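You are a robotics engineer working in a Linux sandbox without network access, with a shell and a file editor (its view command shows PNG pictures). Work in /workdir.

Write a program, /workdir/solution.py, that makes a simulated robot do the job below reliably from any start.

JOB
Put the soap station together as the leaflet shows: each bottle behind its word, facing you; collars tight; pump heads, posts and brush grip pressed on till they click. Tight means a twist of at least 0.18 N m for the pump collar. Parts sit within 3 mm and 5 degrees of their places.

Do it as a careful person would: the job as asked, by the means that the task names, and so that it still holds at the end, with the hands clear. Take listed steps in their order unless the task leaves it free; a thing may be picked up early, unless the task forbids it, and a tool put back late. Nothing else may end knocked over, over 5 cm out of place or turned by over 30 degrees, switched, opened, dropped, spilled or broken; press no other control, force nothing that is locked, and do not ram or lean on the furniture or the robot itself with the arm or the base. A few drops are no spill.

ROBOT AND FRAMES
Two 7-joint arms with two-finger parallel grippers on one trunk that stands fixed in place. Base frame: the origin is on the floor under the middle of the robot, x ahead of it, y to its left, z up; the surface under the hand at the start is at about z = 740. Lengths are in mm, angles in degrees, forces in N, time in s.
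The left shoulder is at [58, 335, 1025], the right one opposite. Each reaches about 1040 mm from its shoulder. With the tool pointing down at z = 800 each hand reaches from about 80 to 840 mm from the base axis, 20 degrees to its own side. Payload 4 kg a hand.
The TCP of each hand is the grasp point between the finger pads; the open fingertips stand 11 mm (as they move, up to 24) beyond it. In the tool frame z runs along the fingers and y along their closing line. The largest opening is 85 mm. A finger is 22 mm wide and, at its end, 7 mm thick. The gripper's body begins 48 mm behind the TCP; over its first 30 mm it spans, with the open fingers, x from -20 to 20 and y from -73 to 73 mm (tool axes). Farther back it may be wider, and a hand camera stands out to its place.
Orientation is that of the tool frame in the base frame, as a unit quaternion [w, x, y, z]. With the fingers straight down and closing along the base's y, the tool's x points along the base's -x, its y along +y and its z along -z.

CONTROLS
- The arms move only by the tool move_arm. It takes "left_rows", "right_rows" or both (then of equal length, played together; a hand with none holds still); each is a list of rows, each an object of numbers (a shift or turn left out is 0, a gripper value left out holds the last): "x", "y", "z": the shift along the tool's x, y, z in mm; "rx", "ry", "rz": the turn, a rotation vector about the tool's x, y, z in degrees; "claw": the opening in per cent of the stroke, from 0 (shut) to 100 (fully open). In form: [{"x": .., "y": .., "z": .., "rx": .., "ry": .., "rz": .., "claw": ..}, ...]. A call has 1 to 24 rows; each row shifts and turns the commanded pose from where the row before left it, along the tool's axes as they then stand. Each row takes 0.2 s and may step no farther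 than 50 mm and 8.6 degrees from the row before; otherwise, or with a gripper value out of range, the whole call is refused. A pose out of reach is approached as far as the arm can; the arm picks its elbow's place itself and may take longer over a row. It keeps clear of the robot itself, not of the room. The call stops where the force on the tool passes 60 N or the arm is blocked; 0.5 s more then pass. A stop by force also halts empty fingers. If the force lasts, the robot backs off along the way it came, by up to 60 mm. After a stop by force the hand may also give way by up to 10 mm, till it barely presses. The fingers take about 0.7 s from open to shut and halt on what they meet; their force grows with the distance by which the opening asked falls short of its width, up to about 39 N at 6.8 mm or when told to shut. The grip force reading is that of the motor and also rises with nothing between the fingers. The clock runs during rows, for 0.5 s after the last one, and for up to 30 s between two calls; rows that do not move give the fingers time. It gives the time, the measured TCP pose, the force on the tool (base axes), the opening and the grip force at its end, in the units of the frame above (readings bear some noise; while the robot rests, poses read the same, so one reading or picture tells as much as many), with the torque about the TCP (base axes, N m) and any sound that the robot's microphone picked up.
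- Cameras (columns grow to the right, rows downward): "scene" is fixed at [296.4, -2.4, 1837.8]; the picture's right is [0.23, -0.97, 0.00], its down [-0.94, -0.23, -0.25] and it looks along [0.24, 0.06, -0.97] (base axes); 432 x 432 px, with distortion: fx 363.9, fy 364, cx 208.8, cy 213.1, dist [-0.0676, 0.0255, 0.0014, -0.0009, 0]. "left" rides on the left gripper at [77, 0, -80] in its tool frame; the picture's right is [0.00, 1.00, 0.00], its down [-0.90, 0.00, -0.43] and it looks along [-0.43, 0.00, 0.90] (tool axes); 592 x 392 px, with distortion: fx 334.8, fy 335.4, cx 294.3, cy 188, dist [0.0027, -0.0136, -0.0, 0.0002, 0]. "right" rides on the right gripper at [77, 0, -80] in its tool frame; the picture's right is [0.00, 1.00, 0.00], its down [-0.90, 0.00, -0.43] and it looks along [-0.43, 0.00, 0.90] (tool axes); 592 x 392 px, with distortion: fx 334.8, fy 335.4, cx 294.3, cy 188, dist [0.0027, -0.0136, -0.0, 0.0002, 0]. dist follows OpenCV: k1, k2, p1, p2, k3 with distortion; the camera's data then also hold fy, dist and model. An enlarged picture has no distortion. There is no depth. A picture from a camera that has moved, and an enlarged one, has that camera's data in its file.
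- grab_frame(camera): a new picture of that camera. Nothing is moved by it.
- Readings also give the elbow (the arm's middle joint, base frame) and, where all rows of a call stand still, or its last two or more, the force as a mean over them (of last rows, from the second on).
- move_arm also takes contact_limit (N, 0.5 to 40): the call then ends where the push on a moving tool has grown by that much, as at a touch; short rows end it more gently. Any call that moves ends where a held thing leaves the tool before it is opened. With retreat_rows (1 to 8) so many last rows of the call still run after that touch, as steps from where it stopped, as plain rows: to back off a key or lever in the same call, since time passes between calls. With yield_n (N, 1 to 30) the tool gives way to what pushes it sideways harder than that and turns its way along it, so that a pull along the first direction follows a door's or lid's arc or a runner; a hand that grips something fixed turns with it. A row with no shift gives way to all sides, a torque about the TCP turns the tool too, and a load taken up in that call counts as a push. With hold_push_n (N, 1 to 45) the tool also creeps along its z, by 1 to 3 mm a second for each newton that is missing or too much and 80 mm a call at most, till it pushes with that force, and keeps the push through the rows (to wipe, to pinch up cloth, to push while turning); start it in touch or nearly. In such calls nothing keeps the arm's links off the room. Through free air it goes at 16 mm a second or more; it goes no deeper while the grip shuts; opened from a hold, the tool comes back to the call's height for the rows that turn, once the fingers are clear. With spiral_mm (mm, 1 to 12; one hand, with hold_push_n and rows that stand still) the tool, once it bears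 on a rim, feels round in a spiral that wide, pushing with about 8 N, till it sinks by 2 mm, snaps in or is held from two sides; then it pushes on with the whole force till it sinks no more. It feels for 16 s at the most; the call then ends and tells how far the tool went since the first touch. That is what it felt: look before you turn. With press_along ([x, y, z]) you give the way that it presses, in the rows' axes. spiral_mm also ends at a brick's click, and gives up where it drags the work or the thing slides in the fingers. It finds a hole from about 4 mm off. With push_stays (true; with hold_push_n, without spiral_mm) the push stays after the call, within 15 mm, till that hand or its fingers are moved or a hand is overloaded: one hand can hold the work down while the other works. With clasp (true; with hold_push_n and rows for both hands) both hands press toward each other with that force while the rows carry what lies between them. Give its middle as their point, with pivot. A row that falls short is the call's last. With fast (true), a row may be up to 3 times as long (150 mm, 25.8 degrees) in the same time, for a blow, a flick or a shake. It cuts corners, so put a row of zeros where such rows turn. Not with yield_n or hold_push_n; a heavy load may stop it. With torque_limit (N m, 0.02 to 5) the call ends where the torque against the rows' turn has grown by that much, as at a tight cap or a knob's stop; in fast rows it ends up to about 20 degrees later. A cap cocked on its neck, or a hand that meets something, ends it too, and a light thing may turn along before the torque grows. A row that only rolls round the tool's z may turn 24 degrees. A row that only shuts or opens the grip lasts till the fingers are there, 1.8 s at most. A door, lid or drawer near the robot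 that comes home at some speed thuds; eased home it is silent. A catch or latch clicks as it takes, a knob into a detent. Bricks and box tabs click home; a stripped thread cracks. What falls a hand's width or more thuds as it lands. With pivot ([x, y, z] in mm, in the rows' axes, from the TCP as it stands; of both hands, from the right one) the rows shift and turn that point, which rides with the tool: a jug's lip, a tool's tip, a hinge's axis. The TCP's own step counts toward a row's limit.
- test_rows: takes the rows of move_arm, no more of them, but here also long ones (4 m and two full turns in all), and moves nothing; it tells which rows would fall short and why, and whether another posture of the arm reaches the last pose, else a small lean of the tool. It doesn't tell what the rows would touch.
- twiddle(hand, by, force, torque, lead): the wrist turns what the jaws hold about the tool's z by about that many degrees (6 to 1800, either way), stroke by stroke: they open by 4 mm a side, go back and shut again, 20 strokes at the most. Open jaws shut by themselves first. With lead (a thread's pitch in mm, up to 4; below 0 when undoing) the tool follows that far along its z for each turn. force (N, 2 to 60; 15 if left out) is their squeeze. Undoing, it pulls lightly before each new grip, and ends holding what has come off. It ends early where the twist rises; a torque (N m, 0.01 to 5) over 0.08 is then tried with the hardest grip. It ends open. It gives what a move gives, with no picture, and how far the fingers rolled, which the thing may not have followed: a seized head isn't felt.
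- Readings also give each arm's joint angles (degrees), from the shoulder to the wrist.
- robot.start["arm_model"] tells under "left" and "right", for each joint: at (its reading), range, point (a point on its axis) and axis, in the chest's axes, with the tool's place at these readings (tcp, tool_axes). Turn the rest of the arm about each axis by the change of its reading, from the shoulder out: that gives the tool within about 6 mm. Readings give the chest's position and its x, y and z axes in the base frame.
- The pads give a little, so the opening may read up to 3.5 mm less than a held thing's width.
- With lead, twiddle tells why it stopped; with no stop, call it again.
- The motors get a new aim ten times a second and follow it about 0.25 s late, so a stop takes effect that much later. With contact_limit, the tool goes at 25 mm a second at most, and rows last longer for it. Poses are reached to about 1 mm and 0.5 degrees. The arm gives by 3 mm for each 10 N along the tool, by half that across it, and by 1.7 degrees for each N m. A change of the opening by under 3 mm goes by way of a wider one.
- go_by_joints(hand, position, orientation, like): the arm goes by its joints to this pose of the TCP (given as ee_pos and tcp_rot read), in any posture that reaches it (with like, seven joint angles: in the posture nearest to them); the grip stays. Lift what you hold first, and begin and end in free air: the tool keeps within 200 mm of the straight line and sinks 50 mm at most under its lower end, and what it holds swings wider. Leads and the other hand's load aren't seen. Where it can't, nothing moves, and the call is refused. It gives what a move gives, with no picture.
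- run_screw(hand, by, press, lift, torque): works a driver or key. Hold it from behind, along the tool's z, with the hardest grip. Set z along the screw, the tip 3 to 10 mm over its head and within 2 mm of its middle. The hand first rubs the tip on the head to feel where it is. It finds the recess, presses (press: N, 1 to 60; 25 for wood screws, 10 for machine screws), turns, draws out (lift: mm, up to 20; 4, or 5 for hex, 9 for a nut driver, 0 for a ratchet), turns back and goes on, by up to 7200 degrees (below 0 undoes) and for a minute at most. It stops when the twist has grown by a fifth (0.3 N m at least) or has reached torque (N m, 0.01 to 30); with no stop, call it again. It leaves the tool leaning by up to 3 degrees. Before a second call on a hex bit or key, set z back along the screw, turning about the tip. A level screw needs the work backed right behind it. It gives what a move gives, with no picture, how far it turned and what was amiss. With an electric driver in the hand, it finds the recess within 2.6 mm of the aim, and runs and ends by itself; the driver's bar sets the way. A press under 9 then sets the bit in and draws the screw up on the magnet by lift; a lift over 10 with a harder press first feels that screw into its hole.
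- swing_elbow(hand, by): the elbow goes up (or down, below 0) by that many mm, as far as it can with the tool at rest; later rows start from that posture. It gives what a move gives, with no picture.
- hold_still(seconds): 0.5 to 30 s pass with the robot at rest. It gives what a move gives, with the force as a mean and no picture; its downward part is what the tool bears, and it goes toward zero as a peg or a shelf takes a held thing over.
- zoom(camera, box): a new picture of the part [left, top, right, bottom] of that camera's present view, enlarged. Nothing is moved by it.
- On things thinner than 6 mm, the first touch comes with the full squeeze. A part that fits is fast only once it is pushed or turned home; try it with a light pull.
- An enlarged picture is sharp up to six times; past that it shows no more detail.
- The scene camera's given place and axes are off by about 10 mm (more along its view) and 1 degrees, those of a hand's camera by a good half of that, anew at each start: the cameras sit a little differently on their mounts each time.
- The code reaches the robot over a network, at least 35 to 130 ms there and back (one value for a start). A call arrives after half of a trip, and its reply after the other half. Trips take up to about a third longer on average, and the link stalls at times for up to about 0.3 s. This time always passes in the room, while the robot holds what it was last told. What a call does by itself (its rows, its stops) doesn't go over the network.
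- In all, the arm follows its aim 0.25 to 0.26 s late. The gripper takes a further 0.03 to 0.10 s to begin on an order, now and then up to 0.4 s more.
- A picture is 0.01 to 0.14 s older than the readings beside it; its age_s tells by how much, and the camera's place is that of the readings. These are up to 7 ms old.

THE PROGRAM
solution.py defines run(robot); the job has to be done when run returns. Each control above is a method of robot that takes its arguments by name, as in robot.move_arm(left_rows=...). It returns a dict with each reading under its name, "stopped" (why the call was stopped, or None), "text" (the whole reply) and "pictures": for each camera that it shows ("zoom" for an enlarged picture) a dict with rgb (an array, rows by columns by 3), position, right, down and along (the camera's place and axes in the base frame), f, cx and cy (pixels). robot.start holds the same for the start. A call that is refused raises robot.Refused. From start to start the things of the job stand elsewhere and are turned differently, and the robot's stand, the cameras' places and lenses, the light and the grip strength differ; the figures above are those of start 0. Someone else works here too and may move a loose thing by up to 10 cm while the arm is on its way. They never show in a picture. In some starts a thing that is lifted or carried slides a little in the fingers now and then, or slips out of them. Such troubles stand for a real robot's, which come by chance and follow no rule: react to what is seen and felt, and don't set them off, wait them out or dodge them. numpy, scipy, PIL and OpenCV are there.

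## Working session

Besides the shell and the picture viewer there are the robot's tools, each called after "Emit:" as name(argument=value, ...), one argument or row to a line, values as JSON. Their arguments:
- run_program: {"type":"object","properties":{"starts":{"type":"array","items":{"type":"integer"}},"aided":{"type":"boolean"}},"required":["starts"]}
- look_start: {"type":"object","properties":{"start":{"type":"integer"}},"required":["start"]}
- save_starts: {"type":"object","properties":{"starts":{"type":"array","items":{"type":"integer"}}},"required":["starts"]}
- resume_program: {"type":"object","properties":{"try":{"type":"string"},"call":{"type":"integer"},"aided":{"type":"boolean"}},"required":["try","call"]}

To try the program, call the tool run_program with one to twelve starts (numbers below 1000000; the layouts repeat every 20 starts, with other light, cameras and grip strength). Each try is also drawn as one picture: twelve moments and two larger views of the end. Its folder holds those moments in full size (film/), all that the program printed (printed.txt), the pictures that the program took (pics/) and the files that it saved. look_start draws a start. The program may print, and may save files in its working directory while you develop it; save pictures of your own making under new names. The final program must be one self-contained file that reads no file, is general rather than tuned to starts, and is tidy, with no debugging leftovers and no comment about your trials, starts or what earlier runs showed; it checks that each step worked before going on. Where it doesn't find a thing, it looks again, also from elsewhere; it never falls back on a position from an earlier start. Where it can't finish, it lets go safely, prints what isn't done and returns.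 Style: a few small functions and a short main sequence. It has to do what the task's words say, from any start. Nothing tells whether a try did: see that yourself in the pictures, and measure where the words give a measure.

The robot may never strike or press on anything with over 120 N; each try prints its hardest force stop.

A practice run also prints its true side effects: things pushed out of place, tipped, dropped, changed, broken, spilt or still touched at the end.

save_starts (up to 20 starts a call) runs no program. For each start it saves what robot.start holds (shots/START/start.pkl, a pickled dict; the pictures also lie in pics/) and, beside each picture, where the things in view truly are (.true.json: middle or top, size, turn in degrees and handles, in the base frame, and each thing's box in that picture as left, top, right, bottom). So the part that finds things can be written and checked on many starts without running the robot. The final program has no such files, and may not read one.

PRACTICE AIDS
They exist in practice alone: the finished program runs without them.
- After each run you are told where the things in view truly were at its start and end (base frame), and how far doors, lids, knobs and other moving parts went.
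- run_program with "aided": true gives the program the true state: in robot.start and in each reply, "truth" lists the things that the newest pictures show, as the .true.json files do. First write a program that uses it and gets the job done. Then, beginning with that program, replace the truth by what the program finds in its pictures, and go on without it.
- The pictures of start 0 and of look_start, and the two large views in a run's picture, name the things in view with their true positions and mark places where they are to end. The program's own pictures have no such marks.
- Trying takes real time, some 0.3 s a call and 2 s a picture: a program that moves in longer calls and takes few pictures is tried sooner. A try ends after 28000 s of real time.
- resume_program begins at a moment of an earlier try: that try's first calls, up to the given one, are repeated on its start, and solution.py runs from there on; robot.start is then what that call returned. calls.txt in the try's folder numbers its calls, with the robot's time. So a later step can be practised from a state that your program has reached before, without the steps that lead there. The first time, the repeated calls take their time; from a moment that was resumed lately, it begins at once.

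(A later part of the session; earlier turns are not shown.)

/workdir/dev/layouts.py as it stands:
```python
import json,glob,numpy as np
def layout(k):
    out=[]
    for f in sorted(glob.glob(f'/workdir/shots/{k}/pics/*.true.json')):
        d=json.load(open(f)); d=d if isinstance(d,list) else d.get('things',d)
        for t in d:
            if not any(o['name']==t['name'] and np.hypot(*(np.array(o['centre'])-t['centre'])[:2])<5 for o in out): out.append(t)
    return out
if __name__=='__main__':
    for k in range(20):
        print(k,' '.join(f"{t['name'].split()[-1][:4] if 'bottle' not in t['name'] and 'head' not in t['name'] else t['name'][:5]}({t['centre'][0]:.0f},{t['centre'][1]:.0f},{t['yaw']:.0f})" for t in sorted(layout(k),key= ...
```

```bash
cd /workdir; cat src/b_parts.py; cat dev/t13.py; cat dev/dv.py
```

```text
# ---------------------------------------------------------------- the parts

class Kind(Shape):
    """A shape with all that is known about it.

    colours      its colours from the top down
    grips        places to hold it; spare_grips are more of them, for when it has fallen
    period       the turn after which it looks the same, or 0 if it is round
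    holder       the height of its foot in its holder
    rests        the ways (lean, spin) to put it on the table, the best first; propped are other ways it may lie
    entry        how far above its seat it first meets its place
    click        it has to be pressed till it clicks
    worded       one face bears a word
    """

    def __init__(self, *solids, colours, grips, spare_grips=(), period=0, holder=0, rests=((0, 0),), propped=(),
                 entry=0, click=False, worded=False):
        super().__init__(*solids)
        self.colours, self.period, self.holder = colours.split(), period, holder
        self.grips, self.spare_grips = grips, spare_grips
        self.rests, self.propped, self.entry, self.click, self.worded = rests, propped, entry, click, worded

    def resting(self, lean=0, spin=0, level=0):
        """Its pose on a level above the table, spun about its axis and then tipped over by lean."""
        T = pose(pitch=lean) @ pose((0, 0, -self.height / 2), spin)
        return raised(T, TABLE + level - apply(T, self.skin)[:, 2].min())


def places(width, heights, yaws=range(0, 360, 20), at=(0, 0), roll=0):
    """Places to hold a thing: the width there, and the pose that the fingertips reach, closing along its y."""
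    return [(width, nudge((*at, height, roll, 0, 0)) @ pose(yaw=yaw)) for height in heights for yaw in yaws]


def bottle(colour):
    return Kind(box(-26, 26, -26, 26, 0, 94, corner=4, fillet=4), disc(12.5, 94, 110), cut(disc(9.5, 90, 110)),
                colours=colour, period=90, entry=22, worded=True,
                grips=places(52, [66], ALONG + ACROSS), spare_grips=places(52, [35, 5], ALONG + ACROSS),
                rests=[STANDING, LYING], propped=[(90, 20), (90, -20)])


ALONG, ACROSS = (0, 180), (90, 270)
STANDING, LYING, UPSIDE_DOWN = (0, 0), (90, 0), (180, 0)

BASE = Kind(box(-152, 152, -65, 65, 0, 34), cut(box(-147.5, 20.2, -60.2, 34.2, 12, 34)),
            cut(box(24.8, 79.3, -40.2, 14.2, 12, 34)), cut(box(91, 145.5, -40.2, 14.2, 12, 34)),
            disc(29.3, 12, 21, -105.2, -13), cut(disc(26, 12, 21, -105.2, -13)),
            disc(4, 34, 48, -138.1, 52), disc(4, 34, 48, 1.9, 52),
            colours="grey", period=360, grips=places(5, [14], ACROSS, (22.5, -4)))
GRATE = Kind(box(-34, 34, -45, 45, 0, 6),
             *(cut(box(-28, 28, y - 2.8, y + 2.8, 0, 6)) for y in np.arange(-2.5, 3) * 13.7),
             box(-12, 12, -6, 6, 6, 28),
             colours="teal", period=180, entry=22, grips=places(24, [9], ACROSS))
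DIVIDER = Kind(box(-3, 3, -46, 46, 0, 62),
               colours="teal", period=180, holder=12, entry=22, grips=places(6, [30], ACROSS),
               spare_grips=places(62, [31], ALONG, (0, 13), 90) + places(62, [31], ALONG, (0, -13), -90),
               rests=[(90, 90), LYING])
BRUSH = Kind(disc(24.5, 0, 18, fillet=1), disc(25, 18, 34, fillet=2), disc(5, 34, 43.5, fillet=1),
             colours="brown cream", entry=9, grips=places(50, [15]), rests=[STANDING, LYING, (153, 0)])
GRIP = Kind(disc(13, 0, 12), disc(18, 12, 32, fillet=5.7),
            colours="brown", entry=11, click=True, grips=places(36, [4]), rests=[STANDING, LYING, UPSIDE_DOWN])
WHITE, TEAL = bottle("white"), bottle("teal")
INSERT = Kind(disc(2.7, 0, 62), disc(8, 62, 86), disc(12.5, 86, 88), disc(7, 88, 102), disc(4.5, 102, 120),
              colours="steel", holder=10, entry=86, grips=places(14, [91]),
              spare_grips=places(16, [58]) + places(5.4, [35]), rests=[(83.4, 0)], propped=[(68, 0), (102, 0)])
COLLAR = Kind(disc(16.5, 0, 18, fillet=1), bore(disc(14, 0, 14.5)), cut(disc(7.7, 14.5, 18)),
              colours="steel", entry=42, grips=places(34, [2.5]), rests=[STANDING, LYING, UPSIDE_DOWN])
HEAD = Kind(disc(12.5, 0, 19, fillet=2), bore(disc(5, 0, 12)),
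            box(-3, 3, -37.5, -11, 11, 17, corner=3, fillet=3), disc(3, 7, 13, y=-38.5, fillet=3),
            colours="black", period=360, entry=12, click=True,
            grips=places(25, [2.5], [*range(70, 111, 10), *range(250, 291, 10)]),
            spare_grips=places(53, [2.5], (15, 165, 195, 345), (0, -14.5)) + places(19, [9.5], ALONG, (0, 13), 90),
            rests=[STANDING, (29, 15), (29, 165), (90, 15), (90, 165), (90, -70), UPSIDE_DOWN])
POST = Kind(disc(7.5, 0, 105), disc(4, 105, 118),
            colours="steel", holder=12, entry=13, click=True, grips=places(15, [75]),
            spare_grips=places(15, [45, 10]), rests=[LYING], propped=[(72, 0), (105, 0)])
RAIL = Kind(box(-83, 83, -9, 9, 0, 12, corner=2, fillet=1), cut(disc(4.5, 0, 12, -70)), cut(disc(4.5, 0, 12, 70)),
            colours="teal", period=180, entry=13, grips=places(18, [2.5], ALONG))

FOOTPRINT, TURNING_CIRCLE = Shape(BASE.solids[0]), Shape(disc(166, 0, 34))
HOLDER = Shape(box(-68, 68, -40, 40, 0, 8), box(-58, 58, -28, 28, 8, 96))
BOARD = Shape(box(-54, 117, -50, 50, 0, 12), box(-40, 40, -14, 14, 12, 26), box(74, 99, -46, 46, 12, 26))
LEAFLET = Shape(box(-2, 60, -215, 215, 0, 300))

# The leaflet's steps in their order: name, kind, and its seat in the frame of the base.
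STEPS = [("sponge grate", GRATE, (-16.15, -13, 12)), ("sponge divider", DIVIDER, (-60, -13, 12)),
         ("brush head", BRUSH, (-105.2, -13, 12)), ("brush grip", GRIP, (-105.2, -13, 46)),
         ("HANDS bottle", WHITE, (52.1, -13, 12)), ("DISHES bottle", TEAL, (118.2, -13, 12)),
         ("DISHES insert", INSERT, (118.2, -13, 36)), ("HANDS insert", INSERT, (52.1, -13, 36)),
         ("DISHES collar", COLLAR, (118.2, -13, 114)), ("HANDS collar", COLLAR, (52.1, -13, 114)),
         ("DISHES pump head", HEAD, (118.2, -13, 144)), ("HANDS pump head", HEAD, (52.1, -13, 144)),
         ("left post", POST, (-138.1, 52, 34)), ("right post", POST, (1.9, 52, 34)),
         ("cloth rail", RAIL, (-68.1, 52, 139))]


class Thing:
    def __init__(self, kind, T):
        self.kind, self.T = kind, T

    @property
    def skin(self):
        return apply(self.T, self.kind.skin)

    @property
    def upright(self):
        return lean_of(self.T) < 30

    def distance(self, points):
        return self.kind.distance(apply(inv(self.T), points))

    def gap(self, others, most=30.0):
        """The room between this thing and the nearest of the others."""
        skin = self.skin
        for other in nearby(skin, others, most):
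            most = min(most, other.distance(skin).min(), self.distance(other.skin).min())
        return most


def nearby(points, things, within):
    low, high = points.min(0, initial=1e4), points.max(0, initial=-1e4)
    for thing in things:
        middle = apply(thing.T, thing.kind.middle)
        if norm(middle - middle.clip(low, high)) < thing.kind.span + within:
            yield thing


def clearance(points, things, most=30.0):
    """Distance of each point from the nearest of the things."""
    distances = [thing.distance(points) for thing in nearby(points, things, most)]
    return np.min([np.full(len(points), most), *distances], axis=0)


class Terrain:
    """A map of how high a point has to be to pass safely over the things, and over the floor between them."""

    def __init__(self, things, floor):
        heights = np.full((600, 600), floor + 18, np.float32)
        rings = [ring for thing in things for stack in thing.kind.hoops for ring in apply(thing.T, stack)]
        for ring in sorted(rings, key=lambda ring: ring[:, 2].max()):
            cv2.fillConvexPoly(heights, cv2.convexHull(self.cells(ring)), max(floor + 18, ring[:, 2].max() + 24))
        self.heights = cv2.dilate(heights, cv2.getStructuringElement(cv2.MORPH_ELLIPSE, (7, 7))).T
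        self.crowding = cv2.blur(np.float32(self.heights > floor + 19), (25, 25))

    @staticmethod
    def cells(points):
        return np.int32(points[:, :2] / 4 + 300.5)

    def skim(self, poses, body, slope):
        """A cost that grows with length, height and crowding, and the poses as low as the body safely passes."""
        bodies, centres = [apply(T, body) for T in poses], np.array(poses)[:, :3, 3]
        lifts = np.array([(self.heights[tuple(self.cells(points).T)] - points[:, 2]).max() for points in bodies])
        lifts[[0, -1]] = lifts[[0, -1]].clip(0)
        along = np.r_[0, np.cumsum(norm(np.diff(centres[:, :2], axis=0), axis=1))]
        lifts = (centres[:, 2] + lifts - slope * (abs(along[:, None] - along) - 20).clip(0)).max(1) - centres[:, 2]
        falls = lifts + [points[:, 2].min() - TABLE for points in bodies]
        risks = 30 + falls + 120 * self.crowding[tuple(self.cells(centres).T)]
        return risks[1:] @ np.diff(along), [raised(T, lift) for T, lift in zip(poses, lifts)]
# offline planner test with fallen parts: t13.py seed n
import sys; sys.path.insert(0,'/workdir/dev')
from t5 import *
out=[]
def lg(*a):
    if a[0]=='PLAN': out.append(f"{a[2][0]}{a[5]:.0f},{a[6]:.0f}>{a[-1]:.0f}/{a[3]:.1f}")
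sol_dev.log=lg
rng=np.random.default_rng(int(sys.argv[1]))
for n in range(int(sys.argv[2])):
    k=rng.choice([0,1,2,5,6,7,8,10,11,12,14,15,17,18]); b=make(k); out.clear()
    while True:
        i=rng.integers(15)
        if (len(sys.argv)<4 or kind_name(STEPS[i][1]) in sys.argv[3:]): break
    for name,kind,seat in STEPS[:i]:
        t=next(t for t in b.loose if t.kind is kind); t.T=seat_pose(b,seat)[0]; b.loose.remove(t); b.mounted.append(t)
    name,kind,seat=STEPS[i]; t=next(t for t in b.loose if t.kind is kind)
    R=[r for r in kind.rests if r not in((90,90),(90,-70)) and r[0]!=29 and (r!=(0,0) or len(kind.rests)==1 or rng.random()<.5)]; lean=R[rng.integers(len(R))]; a=t.T[:2,3]; g=seat_pose(b,seat)[0][:2,3]
    while True:
        p=a+(g-a)*rng.random()+rng.normal(0,50,2); t.T=pose((*p,0),rng.uniform(0,360))@kind.resting(*lean)
        if t.gap(b.things(t))>1 and p[0]<b.fixed[-1].T[0,3]: break
    desc=f'{k} {name} lean {lean} at {p.round()} yaw {yaw_of(t.T):.0f} gap {t.gap(b.things(t)):.0f}'; t0=time.time()
    try:
        for m in range(5):
            goal=seat_pose(b,seat)[0]; c=plan(b,[t]*bool(t.upright or kind.holder),alike(kind,goal))
            if c: break
            c=plan_aside(b,t,pose((430,goal[1,3]/2,0)),onward=alike(kind,goal))
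            if not c: raise Unfinished()
            t.T=c.goal
            if 5<lean_of(t.T)<35: t.T=pose((*t.T[:2,3],TABLE),yaw_of(t.T))
        else: out.append('LOOP')
    except Unfinished as e: out.append('FAIL')
    print(desc,f'{time.time()-t0:.0f}s',*out,flush=True)
import sys,pickle,time,glob
sys.path.insert(0,'/workdir/dev')
src=''.join(open(f).read() for f in sorted(glob.glob('/workdir/src/[a-y]_*.py')))
src+='''
def log(*a): print(*[f'{x:.2f}' if isinstance(x, float) else x for x in a])
def kind_name(k): return next(n for n, v in globals().items() if v is k and n.isupper())
def log_reply(*a): pass
def log_picture(*a): pass
def log_fit(tag,thing,share): log('FIT',tag,kind_name(thing.kind),float(share),step_of(thing.T))
'''
open('/tmp/sol_dev.py','w').write(src); sys.path.insert(0,'/tmp')
import sol_dev
from sol_dev import *
from show import sheet
np.set_printoptions(precision=2,suppress=True,linewidth=180)
class FA:
    def __init__(s,side='left'): s.camera_error=np.eye(4); s.opening=85; s.T=np.eye(4); s.side=side; s.mounts=[np.eye(4)]
def records(path):
    out=[]
    with open(path,'rb') as f:
        while True:
            try: r=pickle.load(f)
            except EOFError: break
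            out+=r if isinstance(r,list) else [r]
    return out
def load(path,cal=None,only=None):
    S=[s for s in records(path) if 'pic' in s]; arms={k:FA(k) for k in('left','right')}
    for k in arms:
        if cal=='run':
            c=[s['cal'] for s in S if s['side']==k]
            if c and abs(c[-1]-np.eye(4)).max()>0: arms[k].camera_error=c[-1]
            else:
                l=[l for l in open(path.replace('snaps.pk','log.txt')) if 'calibrate '+k in l]
                if l: arms[k].camera_error=nudge(np.array(l[-1].split('[')[2].split(']')[0].split(),float))
        elif cal: arms[k].camera_error=nudge(np.array(cal[k]))
    V=[]
    for i,s in enumerate(S):
        if only is not None and i not in only: V.append(None); continue
        a=arms[s['side']]; a.T=s['T']; a.opening=s['w']; v=View(s['pic'],a); v.rgb=s['pic']['rgb']; v.tag=s['tag']; v.side=s['side']; v.truth=s.get('truth'); v.tool=s['T']; v.t=s.get('t'); V.append(v)
    return V,arms
NAMES={'soap station base':BASE,'sponge grate':GRATE,'sponge divider':DIVIDER,'brush head':BRUSH,'brush grip':GRIP,'white soap bottle':WHITE,'teal soap bottle':TEAL,'pump insert':INSERT,'pump collar':COLLAR,'pump head':HEAD,'rail post':POST,'cloth rail':RAIL}
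KN={v:k for k,v in NAMES.items()}
def true_things(truth):
    out=[]
    for t in truth:
        if t['name'] in NAMES:
            k=NAMES[t['name']]; T=pose((*t['centre'][:2],t['centre'][2]-t['size'][2]/2),t['yaw'])
            if k is HEAD: T=T@pose((0,14.6,0))
            th=Thing(k,T); th.name=t['name']
            if not any(o.kind is k and norm(o.T[:3,3]-T[:3,3])<6 for o in out): out.append(th)
    return out
def undist(v): return (np.exp(v.image)-20).clip(0,255).astype(np.uint8)
def overlay(v,things,scale=1,others=(),crop=None,mask=False):
    im=undist(v)
    if mask: im=(im*(.6+.4*v.free[...,None])+(1-v.free[...,None])*np.array([0,0,60])).clip(0,255).astype(np.uint8)
    im=cv2.resize(im,None,fx=scale,fy=scale,interpolation=cv2.INTER_CUBIC)
    for t in things:
        P,_=visible_edges(t,v,[o for o in list(things)+list(others) if o is not t])
        for p in (v.project(apply(t.T,P))+.5)*scale-.5: cv2.circle(im,(int(p[0]*16),int(p[1]*16)),12,(255,0,0),-1,cv2.LINE_AA,4)
    if crop:
        t=things[0]; c=(v.project(apply(t.T,[0,0,getattr(t.kind,'height',0)*.7]))*scale).astype(int).clip(0,np.array(im.shape[1::-1])-1); im=cv2.copyMakeBorder(im,crop,crop,crop,crop,0); im=im[c[1]+crop//2:c[1]+crop//2*3,c[0]+crop//2:c[0]+crop//2*3]
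    return im

def load_pics(run, upto=None):
    """Views from the pics folder of a clean run (tool pose from the nominal mount)."""
    import json,os
    from PIL import Image
    arms={k:FA(k) for k in('left','right')}; V=[]
    mount=pose((77,0,-79.8)); s,c=np.sin(np.radians(25.42)),np.cos(np.radians(25.42))
    mount[:3,:3]=np.c_[(0,1,0),(-c,0,-s),(-s,0,c)]
    for f in sorted(glob.glob(f'/workdir/runs/{run}/pics/*.png')):
        n,side=os.path.basename(f)[:-4].split('_')
        if n=='000' or side not in arms: continue
        if upto and len(V)>=upto: break
        pic=json.load(open(f[:-4]+'.json')); pic['rgb']=np.array(Image.open(f).convert('RGB'))
        a=arms[side]; a.T=camera_pose(pic)@inv(mount); a.opening=85; v=View(pic,a); v.rgb=pic['rgb']; v.side=side; v.n=n; V.append(v)
    return V,arms
```

```bash
cd /workdir; cat src/f_bench.py; cat src/e_arm.py
```

```text
# ---------------------------------------------------------------- what is where

BOUNDS = (160, -720), (940, 720)
LOOSE = [TEAL, WHITE, GRATE, RAIL, BRUSH, GRIP, COLLAR, COLLAR, HEAD, HEAD, DIVIDER, INSERT, INSERT, POST, POST]


class Bench:
    """The two arms and all that is known to stand on the table.

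    spots are points well within the table's edges, and dead_ends the poses from which a part had to be put down anew.
    """

    def __init__(self, robot):
        self.arms = [Arm(robot, "left"), Arm(robot, "right")]
        self.base, self.loose, self.mounted, self.fixed, self.spots = None, [], [], [], []
        self.active, self.missing, self.dead_ends = None, set(), []

    def things(self, *but):
        return [thing for thing in [self.base, *self.loose, *self.mounted, *self.fixed] if thing and thing not in but]

    def shift(self, thing, T):
        """Note a thing's new pose; what is mounted on the base goes with it."""
        for part in self.mounted * (thing is self.base):
            part.T = T @ inv(thing.T) @ part.T
        thing.T = T

    def top(self, *but):
        """The height at which a hand or its load passes over all but the leaflet."""
        tops = [thing.skin[:, 2].max() for thing in self.things(*but) if thing.kind is not LEAFLET]
        return max([TABLE + 130, *tops]) + 18

    def nearest_arm(self, thing):
        return min(self.arms, key=lambda arm: norm(arm.shoulder - thing.T[:3, 3]))

    def use(self, arm):
        """Make room for the arm by parking the other one, and undo a posture with the elbow turned over or sunk."""
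        if self.active not in (None, arm):
            self.park(self.active)
        self.active = arm
        if not -5 < arm.joints[1] < 85:
            self.park(arm)
            arm.unwind(arm.T)

    def park(self, arm):
        self.travel(arm, arm.downward((390, arm.sign * 570, 1050), np.clip(arm.wind(arm.T), 60, 250)))

    def route(self, arm, goal):
        """Poses from above the hand to above the goal. A load stays low, and goes round things rather than over."""
        body = np.concatenate([hand(40).skin, *([apply(arm.held, arm.load.kind.skin)] if arm.load else [])])
        if self.missing or not arm.load:
            terrain = Terrain(self.things(arm.load), self.top(arm.load) - 18)
            return terrain.skim([arm.aim, *arm.path(arm.aim, goal)], body, 0.2)[1]
        terrain, straight = Terrain(self.things(arm.load), TABLE), [arm.aim, *arm.path(arm.aim, goal, 5, 2.5)]
        routes = [terrain.skim(straight, body, 1.8)]
        for bend in itertools.product(np.linspace(-0.6, 0.6, 7), repeat=2):
            cost, poses = terrain.skim(bent(straight, bend), body, 1.8)
            if all(arm.strain(T) < 1 and self.within(T) for T in poses[len(poses) // 4:-len(poses) // 4]):
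                routes.append((cost, poses))
        return thinned(min(routes, key=lambda route: route[0])[1], 30)

    def within(self, T):
        """Tell if the pose lies over the part of the table on which the things stand."""
        return all(span.min() < at < span.max() for span, at in zip((self.spots.real, self.spots.imag), T[:2, 3]))

    def travel(self, arm, goal, opening=None):
        """Go up, across and down to the goal. An arm that can't rise in its present posture takes another."""
        up, *across = self.route(arm, goal)
        pace = 30 if arm.load else 45
        go(arm, arm.path(arm.aim, up, pace), opening)
        if up[2, 3] - arm.T[2, 3] > 15:
            arm.unwind(up)
        go(arm, poses_between(arm.aim, across[0], 0, 45, 8) + across[1:], opening)
        go(arm, arm.path(arm.aim, goal, pace), opening)

    def views_of(self, arm, target, winds, distance=430):
        self.use(arm)
        views = []
        for wind in winds:
            self.travel(arm, arm.vantage(target, wind, distance), opening=85)
            views.append(arm.look())
        return views


class Lost(Exception):
    """A thing is not where it was thought to be."""

    def __init__(self, thing):
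        self.thing = thing


def check_hold(arm):
    if arm.load and arm.opening < arm.width * 0.7 - 1:
        thing, arm.load = arm.load, None
        raise Lost(thing)


def go(arm, poses, opening):
    """Follow the poses through free air, and see that nothing is met or lost on the way.

    The robot may stop for a loss that is already known; the hand then goes on from where it is.
    """
    if abs(step_of(inv(arm.aim) @ poses[-1])).max() > 1:
        stopped = arm.follow(poses, opening)["stopped"]
        check_hold(arm)
        if stopped and "left the tool" in stopped:
            go(arm, poses[np.argmin([norm(step_of(inv(arm.T) @ T)) for T in poses]):], opening)
        elif stopped:
            raise Unfinished("the arm was stopped on its way: " + stopped)


def find_base(views):
    """The base at the mean of its places in the last few views, in which the error of the camera's mount evens out."""
    found = [way for view in views[-4:] for way in Mosaic([view], *BOUNDS).search(BASE, BASE.resting())[:1]]
    score, best = max(found, key=lambda way: way[0], default=(0, None))
    log("base", [round(float(f[0]), 2) for f in found])
    if score < 0.12:
        return None
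    places = [T[:3, 3] for _, T in found if norm(T[:3, 3] - best[:3, 3]) < 80]
    return Thing(BASE, pose(np.mean(places, axis=0), yaw_of(best)))


def calibrate(bench, arm, at, views):
    """Look at the base from all sides, and find from that how the arm's camera sits on its mount."""
    for winds, distance in (((280, 200, 115, 30), 350), ((50, 130, 210, 290), 420)):
        views += bench.views_of(arm, at, winds, distance)
        arm.mount, arm.camera_error = nudge(step_of(np.mean(arm.mounts, axis=0))), np.eye(4)
        base, own = find_base(views), [view for view in views if view.arm is arm]
        if base and [fit(base, own, reach=reach, calibrate=True) for reach in (36, 24, 12, 4)][-1] > 0.6:
            log("calibrate", arm.side, float(fit(base, own, reach=3)), step_of(arm.camera_error), step_of(base.T))
            return
    raise Unfinished("I can't make out the base")


def take_stock(bench, views):
    """Find the base, the parts, their holders and the leaflet in the views; tell if all were found."""
    mosaic = Mosaic(views, *BOUNDS)
    bare, area = mosaic.table()
    things = []
    for kind in [BASE, *LOOSE]:
        found = mosaic.search(kind, kind.resting(level=kind.holder), area)
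        log("found", kind_name(kind), [round(float(f[0]), 2) for f in found[:3]], step_of(found[0][1]) if found else None)
        if not found or found[0][0] < 0.15:
            return False
        things.append(Thing(kind, found[0][1]))
        mosaic.explain(things[-1])
    bench.base, *bench.loose = things
    bench.fixed = [holder(HOLDER, INSERT, things), holder(BOARD, POST, things), leaflet(mosaic, bare, bench.base)]
    bench.spots = free_spots(mosaic, bare, things)
    shares = [fit(thing, views, bench.things(thing), reach=5) for thing in things]
    log(*[log_fit("survey", thing, share) or "" for thing, share in zip(things, shares)])
    return all(share > 0.4 for share in shares)


def holder(shape, kind, things):
    """The holder under the two things of a kind. Its x axis points toward the divider."""
    divider, *pair = (thing.T[:2, 3] @ (1, 1j) for thing in things if thing.kind in (DIVIDER, kind))
    near, far = sorted(pair, key=lambda at: abs(at - divider))
    return Thing(shape, pose(((near + far).real / 2, (near + far).imag / 2, TABLE), np.angle(near - far, deg=True)))


def leaflet(mosaic, bare, base):
    """The leaflet leans back from the line behind the base beyond which no table shows."""
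    spots = mosaic.spots(np.arange(bare.size))
    cells = np.flatnonzero(abs(spots - base.T[:2, 3] @ (1, 1j) - 210) < 140)
    line, yaws = 1j * np.arange(-230, 231, 10), np.arange(-16, 17, 2)
    scores = []
    for turn in np.exp(1j * np.radians(yaws)):
        before, behind = (bare.take(mosaic.offsets((line + side) * turn)[:, None] + cells, mode="clip")
                          for side in (-3, 3))
        scores.append(np.where(abs(line) < 215, 1, -1) @ (before - behind))
    yaw, cell = np.unravel_index(np.argmax(scores), np.shape(scores))
    log("leaflet", spots[cells[cell]], yaws[yaw], float(np.max(scores) / 43))
    return Thing(LEAFLET, pose((spots[cells[cell]].real, spots[cells[cell]].imag, TABLE), yaws[yaw], 25))


def free_spots(mosaic, bare, things):
    """Spots of bare table that lie among the things, and so well within its edges."""
    among = np.zeros(bare.shape, np.uint8)
    corners = (np.concatenate([thing.skin[:, :2] for thing in things]) - BOUNDS[0]) / mosaic.CELL
    cv2.fillConvexPoly(among, cv2.convexHull(corners.astype(np.int32)), 1)
    spots = mosaic.spots(np.flatnonzero(cv2.erode(among * (bare > 0.3), np.ones((15, 15)))))
    return spots[(spots.real % 10 == 0) & (spots.imag % 10 == 0)]


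def read_word(bench, bottle, views):
    """Turn the bottle's frame so that its front is the face with the word; look at the faces till that shows."""
    faces = [Thing(bottle.kind, bottle.T @ pose(yaw=yaw)) for yaw in (0, 90, 180, 270)]
    arm, others = bench.nearest_arm(bottle), bench.things(bottle)
    marks = np.array([lettering(face, views, others) for face in faces])
    for k in np.argsort(np.isfinite(marks), kind="stable"):
        log("word", kind_name(bottle.kind), marks * 100)
        if (marks > 0.08).sum() == 1:
            break
        wind = np.clip(arm.wind(faces[k].T @ pose(yaw=90)), 25, 285)
        view, = bench.views_of(arm, apply(faces[k].T, (0, -80, 60)), [wind], 260)
        views = [*views, arm.magnify(view, apply(bottle.T, (0, 0, 60)))]
        marks = np.array([lettering(face, views, others) for face in faces])
    bottle.T = faces[np.nan_to_num(marks, nan=0.05).argmax()].T
    log_fit("word", bottle, np.nanmax(marks, initial=0))


def survey(bench):
    """Look at the base and at each half of the table from all sides, and again if something is missing."""
    views = []
    for arm in bench.arms:
        arm.unwind(arm.vantage((560, arm.sign * 260, TABLE), 30, 430))
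        views.append(arm.look())
    bench.park(bench.arms[1])
    for winds in ((155, 30), (280, 200)):
        views += bench.views_of(bench.arms[0], (590, 0, TABLE), winds, 450)
        base = find_base(views)
        if base:
            break
    else:
        raise Unfinished("I don't see the base")
    for arm in bench.arms:
        views += bench.views_of(arm, apply(pose(base.T[:3, 3]), (-50, arm.sign * 320, 0)), (30, 115, 200, 280))
        calibrate(bench, arm, base.T[:3, 3], views)
    for shift in ((-170, 170), (80, 250), (-100, 450), None):
        if take_stock(bench, views):
            break
        if not shift:
            raise Unfinished("I don't see all the parts")
        for arm in bench.arms:
            views += bench.views_of(arm, apply(pose(base.T[:3, 3]), (shift[0], arm.sign * shift[1], 0)), (70, 240), 380)
    for thing in bench.loose:
        if thing.kind.worded:
            read_word(bench, thing, views)


def unexplained(bench, thing, views, within):
    """A mosaic round the thing's last place, without the leaflet and the other parts that still show in theirs."""
    mosaic = Mosaic(views, thing.T[:2, 3] - within, thing.T[:2, 3] + within)
    parts = [part for part in bench.loose + bench.mounted * (thing is not bench.base) if part is not thing]
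    for part in parts:
        in_place = fit(Thing(part.kind, part.T), views, bench.things(thing, part), 3, STILL) > 0.35
        may_bear_it = part.kind is GRATE and thing.kind.colours != GRATE.colours
        if in_place and not may_bear_it:
            mosaic.explain(part)
    mosaic.explain(next(other for other in bench.fixed if other.kind is LEAFLET))
    return mosaic


def sightings(bench, thing, views, within):
    """The poses near its last place in which the views show the thing, standing or fallen, each with its merit."""
    kind, others = thing.kind, bench.things(thing, *bench.mounted * (thing is bench.base))
    mosaic = unexplained(bench, thing, views, within)
    rests = {(*rest, level) for rest in (STANDING, *kind.rests, *kind.propped) for level in (0, 12, 34)}
    found = [way for rest in rests | {(*STANDING, kind.holder)} for way in mosaic.search(kind, kind.resting(*rest))[:2]
             if thing is bench.base or bench.base.distance(apply(way[1], kind.skin)).min() > -5]
    for score, T in [(0.6, thing.T), *sorted(found, key=lambda way: -way[0])[:8]]:
        level, propped, tip = Thing(kind, T), Thing(kind, T), 10 * (lean_of(T) > 30)
        for seen, freedom, doubt in ((level, FLAT, 0), (propped, (20, 20, 10, tip, tip, 10), 0.06)):
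            share = fit(seen, views, others, 8, freedom)
            log_fit(f"again {score:.2f} {doubt}", seen, share)
            if share > 0.5:
                yield share + score / 2 - doubt, seen.T


def find_again(bench, thing):
    """Look for a thing that was moved or dropped, ever farther round where it was last seen."""
    at, views, found = np.r_[thing.T[:2, 3], TABLE], [], []
    for winds, distance, within, enough in (((40, 155, 270), 330, 200, 0.7), ((220, 90), 450, 400, 0.55)):
        views += bench.views_of(bench.nearest_arm(thing), at, winds, distance)
        found += sightings(bench, thing, views, within)
        merit, T = max(found, key=lambda way: way[0], default=(0, None))
        if merit > enough:
            bench.shift(thing, T)
            if thing.kind.worded and thing.upright:
                read_word(bench, thing, views)
            return
    raise Unfinished("I lost sight of a part")


# ---------------------------------------------------------------- moving

def poses_between(start, goal, turn, pace, swing):
    """Poses from start to goal, turning by turn about the vertical and easing in and out."""
    shift = goal[:3, 3] - start[:3, 3]
    lean = step_of(inv(start) @ pose(yaw=-turn) @ goal)[3:]
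    count = int(max(norm(shift) / pace, (abs(turn) + norm(lean)) / swing) + 2)
    speed = np.minimum(np.minimum(np.arange(count) + 1, count - np.arange(count)), 2)
    poses = []
    for share in np.cumsum(speed) / speed.sum():
        poses.append(pose(yaw=share * turn) @ start @ nudge(np.r_[0, 0, 0, share * lean]))
        poses[-1][:3, 3] = start[:3, 3] + share * shift
    return poses


def bent(poses, bend):
    """The poses of a straight way on a curve whose middle lies off that way by bend, in parts of its length."""
    gone = norm(np.array(poses)[:, :2, 3] - poses[0][:2, 3], axis=1)
    return [pose((*4 * way * (1 - way / max(gone[-1], 1)) * np.array(bend), 0)) @ T for way, T in zip(gone, poses)]


def thinned(poses, pace):
    """As few of the poses as keep each step within pace and 8 degrees."""
    kept = poses[:1]
    for T, following in zip(poses[1:], poses[2:]):
        step = step_of(inv(kept[-1]) @ following)
        if norm(step[:3]) > pace or norm(step[3:]) > 8:
            kept.append(T)
    return kept + poses[-1:]


def rows_through(poses):
    steps = [step_of(inv(start) @ end).tolist() for start, end in zip(poses, poses[1:])]
    return [dict(zip(("x", "y", "z", "rx", "ry", "rz"), step)) for step in steps]


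class Arm:
    """One arm with its hand and camera.

    T is the measured pose of the TCP and aim the commanded one. load is the thing in the fingers, width its width
    there, held its pose in the tool frame, sight a view that shows it held so, and origin the pose it was taken in.
    """

    def __init__(self, robot, side):
        self.robot, self.side, self.sign = robot, side, 1 if side == "left" else -1
        self.shoulder = np.add(robot.start["chest position"], robot.start["arm_model"][side]["point"][1])
        self.camera_error, self.bias, self.mounts, self.mount = np.eye(4), np.zeros(3), [], None
        self.load, self.width, self.held, self.sight, self.origin, self.clicks = None, 0, np.eye(4), None, None, 0
        self.note(robot.start)

    def note(self, reply):
        w, x, y, z = reply[self.side + "_tcp_rot"]
        self.T = self.aim = pose(reply[self.side + "_ee_pos"] + self.bias)
        self.T[:3, :3] = Rotation.from_quat([x, y, z, w]).as_matrix()
        self.clicks += "snap" in reply.get("text", "")
        self.opening, self.joints = reply[self.side + "_grip_width"], reply[self.side + "_joint angles"]
        if self.load:
            self.load.T = self.T @ self.held
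        log_reply(self, reply)
        return reply

    def bearing(self, at):
        return np.degrees(np.arctan2(at[1] - self.shoulder[1], at[0] - self.shoulder[0]))

    def wind(self, T):
        """The tool's yaw counted from the way the arm points; the last joint stands at about 160 less this."""
        return (self.sign * (yaw_of(T) - self.bearing(T[:3, 3])) + 20) % 360 - 20

    def downward(self, at, wind):
        return pose(at, self.bearing(at) + self.sign * wind, 180)

    def strain(self, T):
        """How near the pose is to the ends of the arm's reach and of its last joint."""
        reach, wind = norm(apply(T, (0, 0, -310)) - self.shoulder), self.wind(T)
        if not (280 < reach < 725 and 10 <= wind <= 300):
            return np.inf
        return ((reach - 500) / 225) ** 6 + ((wind - 155) / 145) ** 6

    def vantage(self, target, wind, distance):
        """A pose from which the camera shows the target, leaning no more than the arm's reach asks for."""
        upright = self.downward(target, wind) @ pose((0.34 * distance - 77, 0, 80 - 0.94 * distance))
        hub = pose(target, self.bearing(target))
        poses = {lean: hub @ pose(pitch=lean) @ inv(hub) @ upright for lean in range(-40, 21, 4)}
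        return poses[min(poses, key=lambda lean: min(self.strain(poses[lean]), 9) + (lean / 30) ** 2)]

    def path(self, start, goal, pace=45, swing=8.0):
        """Poses from start to goal on which the load goes straight, turning the way that the last joint allows."""
        wind = self.wind(start)
        if start is self.aim:
            wind += 360 * round((160 - self.joints[6] - wind) / 360)
        turn = self.sign * (self.wind(goal) - wind) + self.bearing(goal[:3, 3]) - self.bearing(start[:3, 3])
        if abs(wrap(turn)) < 10 and norm(goal[:2, 3] - start[:2, 3]) < 30:
            turn = wrap(turn)
        hub = pose(self.held[:3, 3] * (self.load is not None and self.load.kind is BASE))
        return [T @ inv(hub) for T in poses_between(start @ hub, goal @ hub, turn, pace, swing)]

    def can_follow(self, waypoints):
        poses = [self.aim]
        for start, goal in zip([self.aim, *waypoints], waypoints):
            poses += self.path(start, goal, 1e4, 100)[:-1] * int(norm(goal[:2, 3] - start[:2, 3]) > 1) + [goal]
        reply = self.robot.test_rows(**{self.side + "_rows": rows_through(poses)[:24]})
        log("test", self.side, len(poses), reply["text"][:300])
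        return self.side + " hand would fall short" not in reply["text"]

    def play(self, rows, **options):
        for first in range(0, len(rows), 24):
            reply = self.note(self.robot.move_arm(**{self.side + "_rows": rows[first:first + 24]}, **options))
            if reply["stopped"] or "out of reach" in reply["text"]:
                return reply, False
        return reply, True

    def move(self, goal, pace=45, opening=None, **options):
        """Go straight to the goal. The reply tells if something stopped the hand."""
        poses = self.path(self.aim, goal, pace, min(8, pace / 4))
        return self.follow(poses, opening, 0.5 if pace <= 15 else 0.1, **options)

    def follow(self, poses, opening=None, trust=0.1, **options):
        """Go through the poses. trust is the share of the miss at the end that is taken to last."""
        rows, goal = rows_through([self.aim, *poses]), poses[-1]
        if opening is not None:
            rows[0]["claw"] = min(100.0, opening / 0.85)
        reply, arrived = self.play(rows, **options)
        log("   move", goal[:3, 3], "err", step_of(inv(goal) @ self.T))
        if arrived:
            self.aim = goal @ nudge(step_of(inv(goal) @ self.T).clip(-2, 2) * trust)
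        return reply

    def settle(self, goal):
        """Go to a goal close by as exactly as the arm can; tell if it is in reach."""
        for _ in range(4):
            self.move(goal, 15)
            if norm(self.T[:2, 3] - goal[:2, 3]) < 0.8:
                break
        return norm(self.T[:3, 3] - goal[:3, 3]) < 5

    def grip(self, opening):
        aim = self.aim
        self.play([{"claw": min(100.0, opening / 0.85)}])
        self.aim = aim

    def unwind(self, goal):
        """Go to the goal by the joints, into the posture with the elbow up and out."""
        like = [-self.sign * self.bearing(goal[:3, 3]) - 30, 25, -45, 90, 20, 75, 160 - self.wind(goal)]
        x, y, z, w = Rotation.from_matrix(goal[:3, :3]).as_quat().tolist()
        self.note(self.robot.go_by_joints(hand=self.side, position=goal[:3, 3].tolist(), orientation=[w, x, y, z],
                                          like=[float(angle) for angle in like]))

    def look(self):
        """A new view. The camera's place, which is told more exactly than the TCP's, corrects the latter."""
        picture = self.robot.grab_frame(camera=self.side)["pictures"][self.side]
        if self.mount is None:
            self.mounts.append(inv(self.T) @ camera_pose(picture))
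        else:
            shift = (camera_pose(picture) @ inv(self.mount))[:3, 3] - self.T[:3, 3]
            self.bias, self.T, self.aim = self.bias + shift, pose(shift) @ self.T, pose(shift) @ self.aim
            if self.load:
                self.load.T = self.T @ self.held
        log_picture(self, picture)
        return View(picture, self)

    def magnify(self, view, at):
        """An enlarged view of what the present one shows round a point."""
        middle = view.project(at).clip(70, np.subtract(view.free.shape[::-1], 70))
        picture = self.robot.zoom(camera=self.side, box=[int(edge) for edge in (*(middle - 70), *(middle + 70))])
        log_picture(self, picture["pictures"]["zoom"])
        return View(picture["pictures"]["zoom"], self)
```

```bash
cd /workdir; cat dev/t5.py | head -40; grep -n "def hand" -A28 src/*.py; grep -n "def fingertip" -A4 src/*.py; nproc
```

```text
# offline planner test on the true layouts
import sys; sys.path.insert(0,'/workdir/dev')
from dv import *
from layouts import layout
class Rb:
    start={'chest position':[0,0,1025],'arm_model':{s:{'point':[0,[58,335*g,0]]} for s,g in(('left',1),('right',-1))},'t':0,
      **{s+k:v for s,g in(('left',1),('right',-1)) for k,v in(('_tcp_rot',[0,0,1,0]),('_ee_pos',[400,400*g,1050]),('_grip_width',85),('_joint angles',[0]*6+[100]))}}
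    def test_rows(s,**k): return {'text':'ok'}
def make(k):
    b=Bench(Rb()); L=layout(k); th=true_things(L)
    th=sorted(th,key=lambda t:([BASE]+LOOSE).index(t.kind))
    for t in th: t.T[2,3]=TABLE+t.kind.holder
    b.base,*b.loose=th
    edge=max([b.base.T[0,3]+(110 if abs(abs(yaw_of(b.base.T))-90)<30 else 200)]+[t.T[0,3]+50 for t in b.loose if abs(t.T[1,3]-b.base.T[1,3]+30)<210])
    b.fixed=[holder(HOLDER,INSERT,th),holder(BOARD,POST,th),Thing(LEAFLET,pose((edge-10,b.base.T[1,3],TABLE),pitch=25))]
    for f in sorted(glob.glob('/workdir/runs/01[3-9]*/log.txt')+glob.glob('/workdir/runs/0[2-9]*/log.txt')):
        if int(f.split('start')[1].split('/')[0])%20==k:
            for l in open(f):
                if ' leaflet (' in l:
                    w=l.split(); c=complex(w[2]); b.fixed[-1].T=pose((c.real,c.imag,TABLE),float(w[3]),25)
    X,Y=np.meshgrid(np.arange(-290,90,2)+10*round(b.base.T[0,3]/10),np.arange(-540,500,2)+10*round(b.base.T[1,3]/10)); b.spots=(X+1j*Y).ravel()
    return b
Bench.park=lambda s,a:None
if __name__=='__main__':
  out=[]
  def lg(*a):
      if a[0]=='PLAN': out.append(f"{a[1][:4]}:{a[2][0]}{a[5]:.0f},{a[6]:.0f}/{a[3]:.1f}")
  sol_dev.log=lg
  for k in map(int,sys.argv[1:] or range(20)):
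    b=make(k); t0=time.time(); out.clear()
    def do(c): c.thing.T=c.goal; b.active=c.arm; c.arm.aim=raised(c.goal@c.hold,100)
    try:
      if abs(wrap(yaw_of(b.base.T)+90))>12:
        pivot,home,ground=plan_turn(b); poses=[pose(pivot,yaw_of(b.base.T)),pose(pivot,-90),pose(home,-90)]; out.append(f'pivot{poses[0][:2,3]-b.base.T[:2,3]}')
        for t in b.loose:
            if not t.kind.holder and clearance(t.skin,ground).min()<8: do(plan_aside(b,t,t.T,ground))
        for g in poses:
            if abs(step_of(inv(g)@b.base.T)).max()>4:
                c=plan(b,[b.base],[g],lifted=False)
                if c: do(c)
src/a_shapes.py:187:def hand(opening):
src/a_shapes.py-188-    """The whole hand with camera and wrist, in the tool frame."""
src/a_shapes.py-189-    return Shape(*fingers(opening), box(-20, 20, -25, 25, -78, -48), box(-30, 30, -70, 70, -100, -75),
src/a_shapes.py-190-                 disc(45, -330, -90), box(52, 102, -23, 23, -110, -68))
src/a_shapes.py:171:def fingertip(opening):
src/a_shapes.py-172-    """How far the fingertips stand beyond the TCP."""
src/a_shapes.py-173-    return 24 - 57 * (1 - np.cos(np.arcsin(opening / 114 - 0.087)))
src/a_shapes.py-174-
src/a_shapes.py-175-
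--
src/g_plan.py:15:def fingertips_above(T, height, opening=40):
src/g_plan.py-16-    """The tool's pose, raised if need be till its fingertips are at that height."""
src/g_plan.py-17-    corners = [(side, 0, fingertip(opening)) for side in (-11, 11)]
src/g_plan.py-18-    return raised(T, max(0, height - apply(T, corners)[:, 2].min()))
src/g_plan.py-19-
2
```

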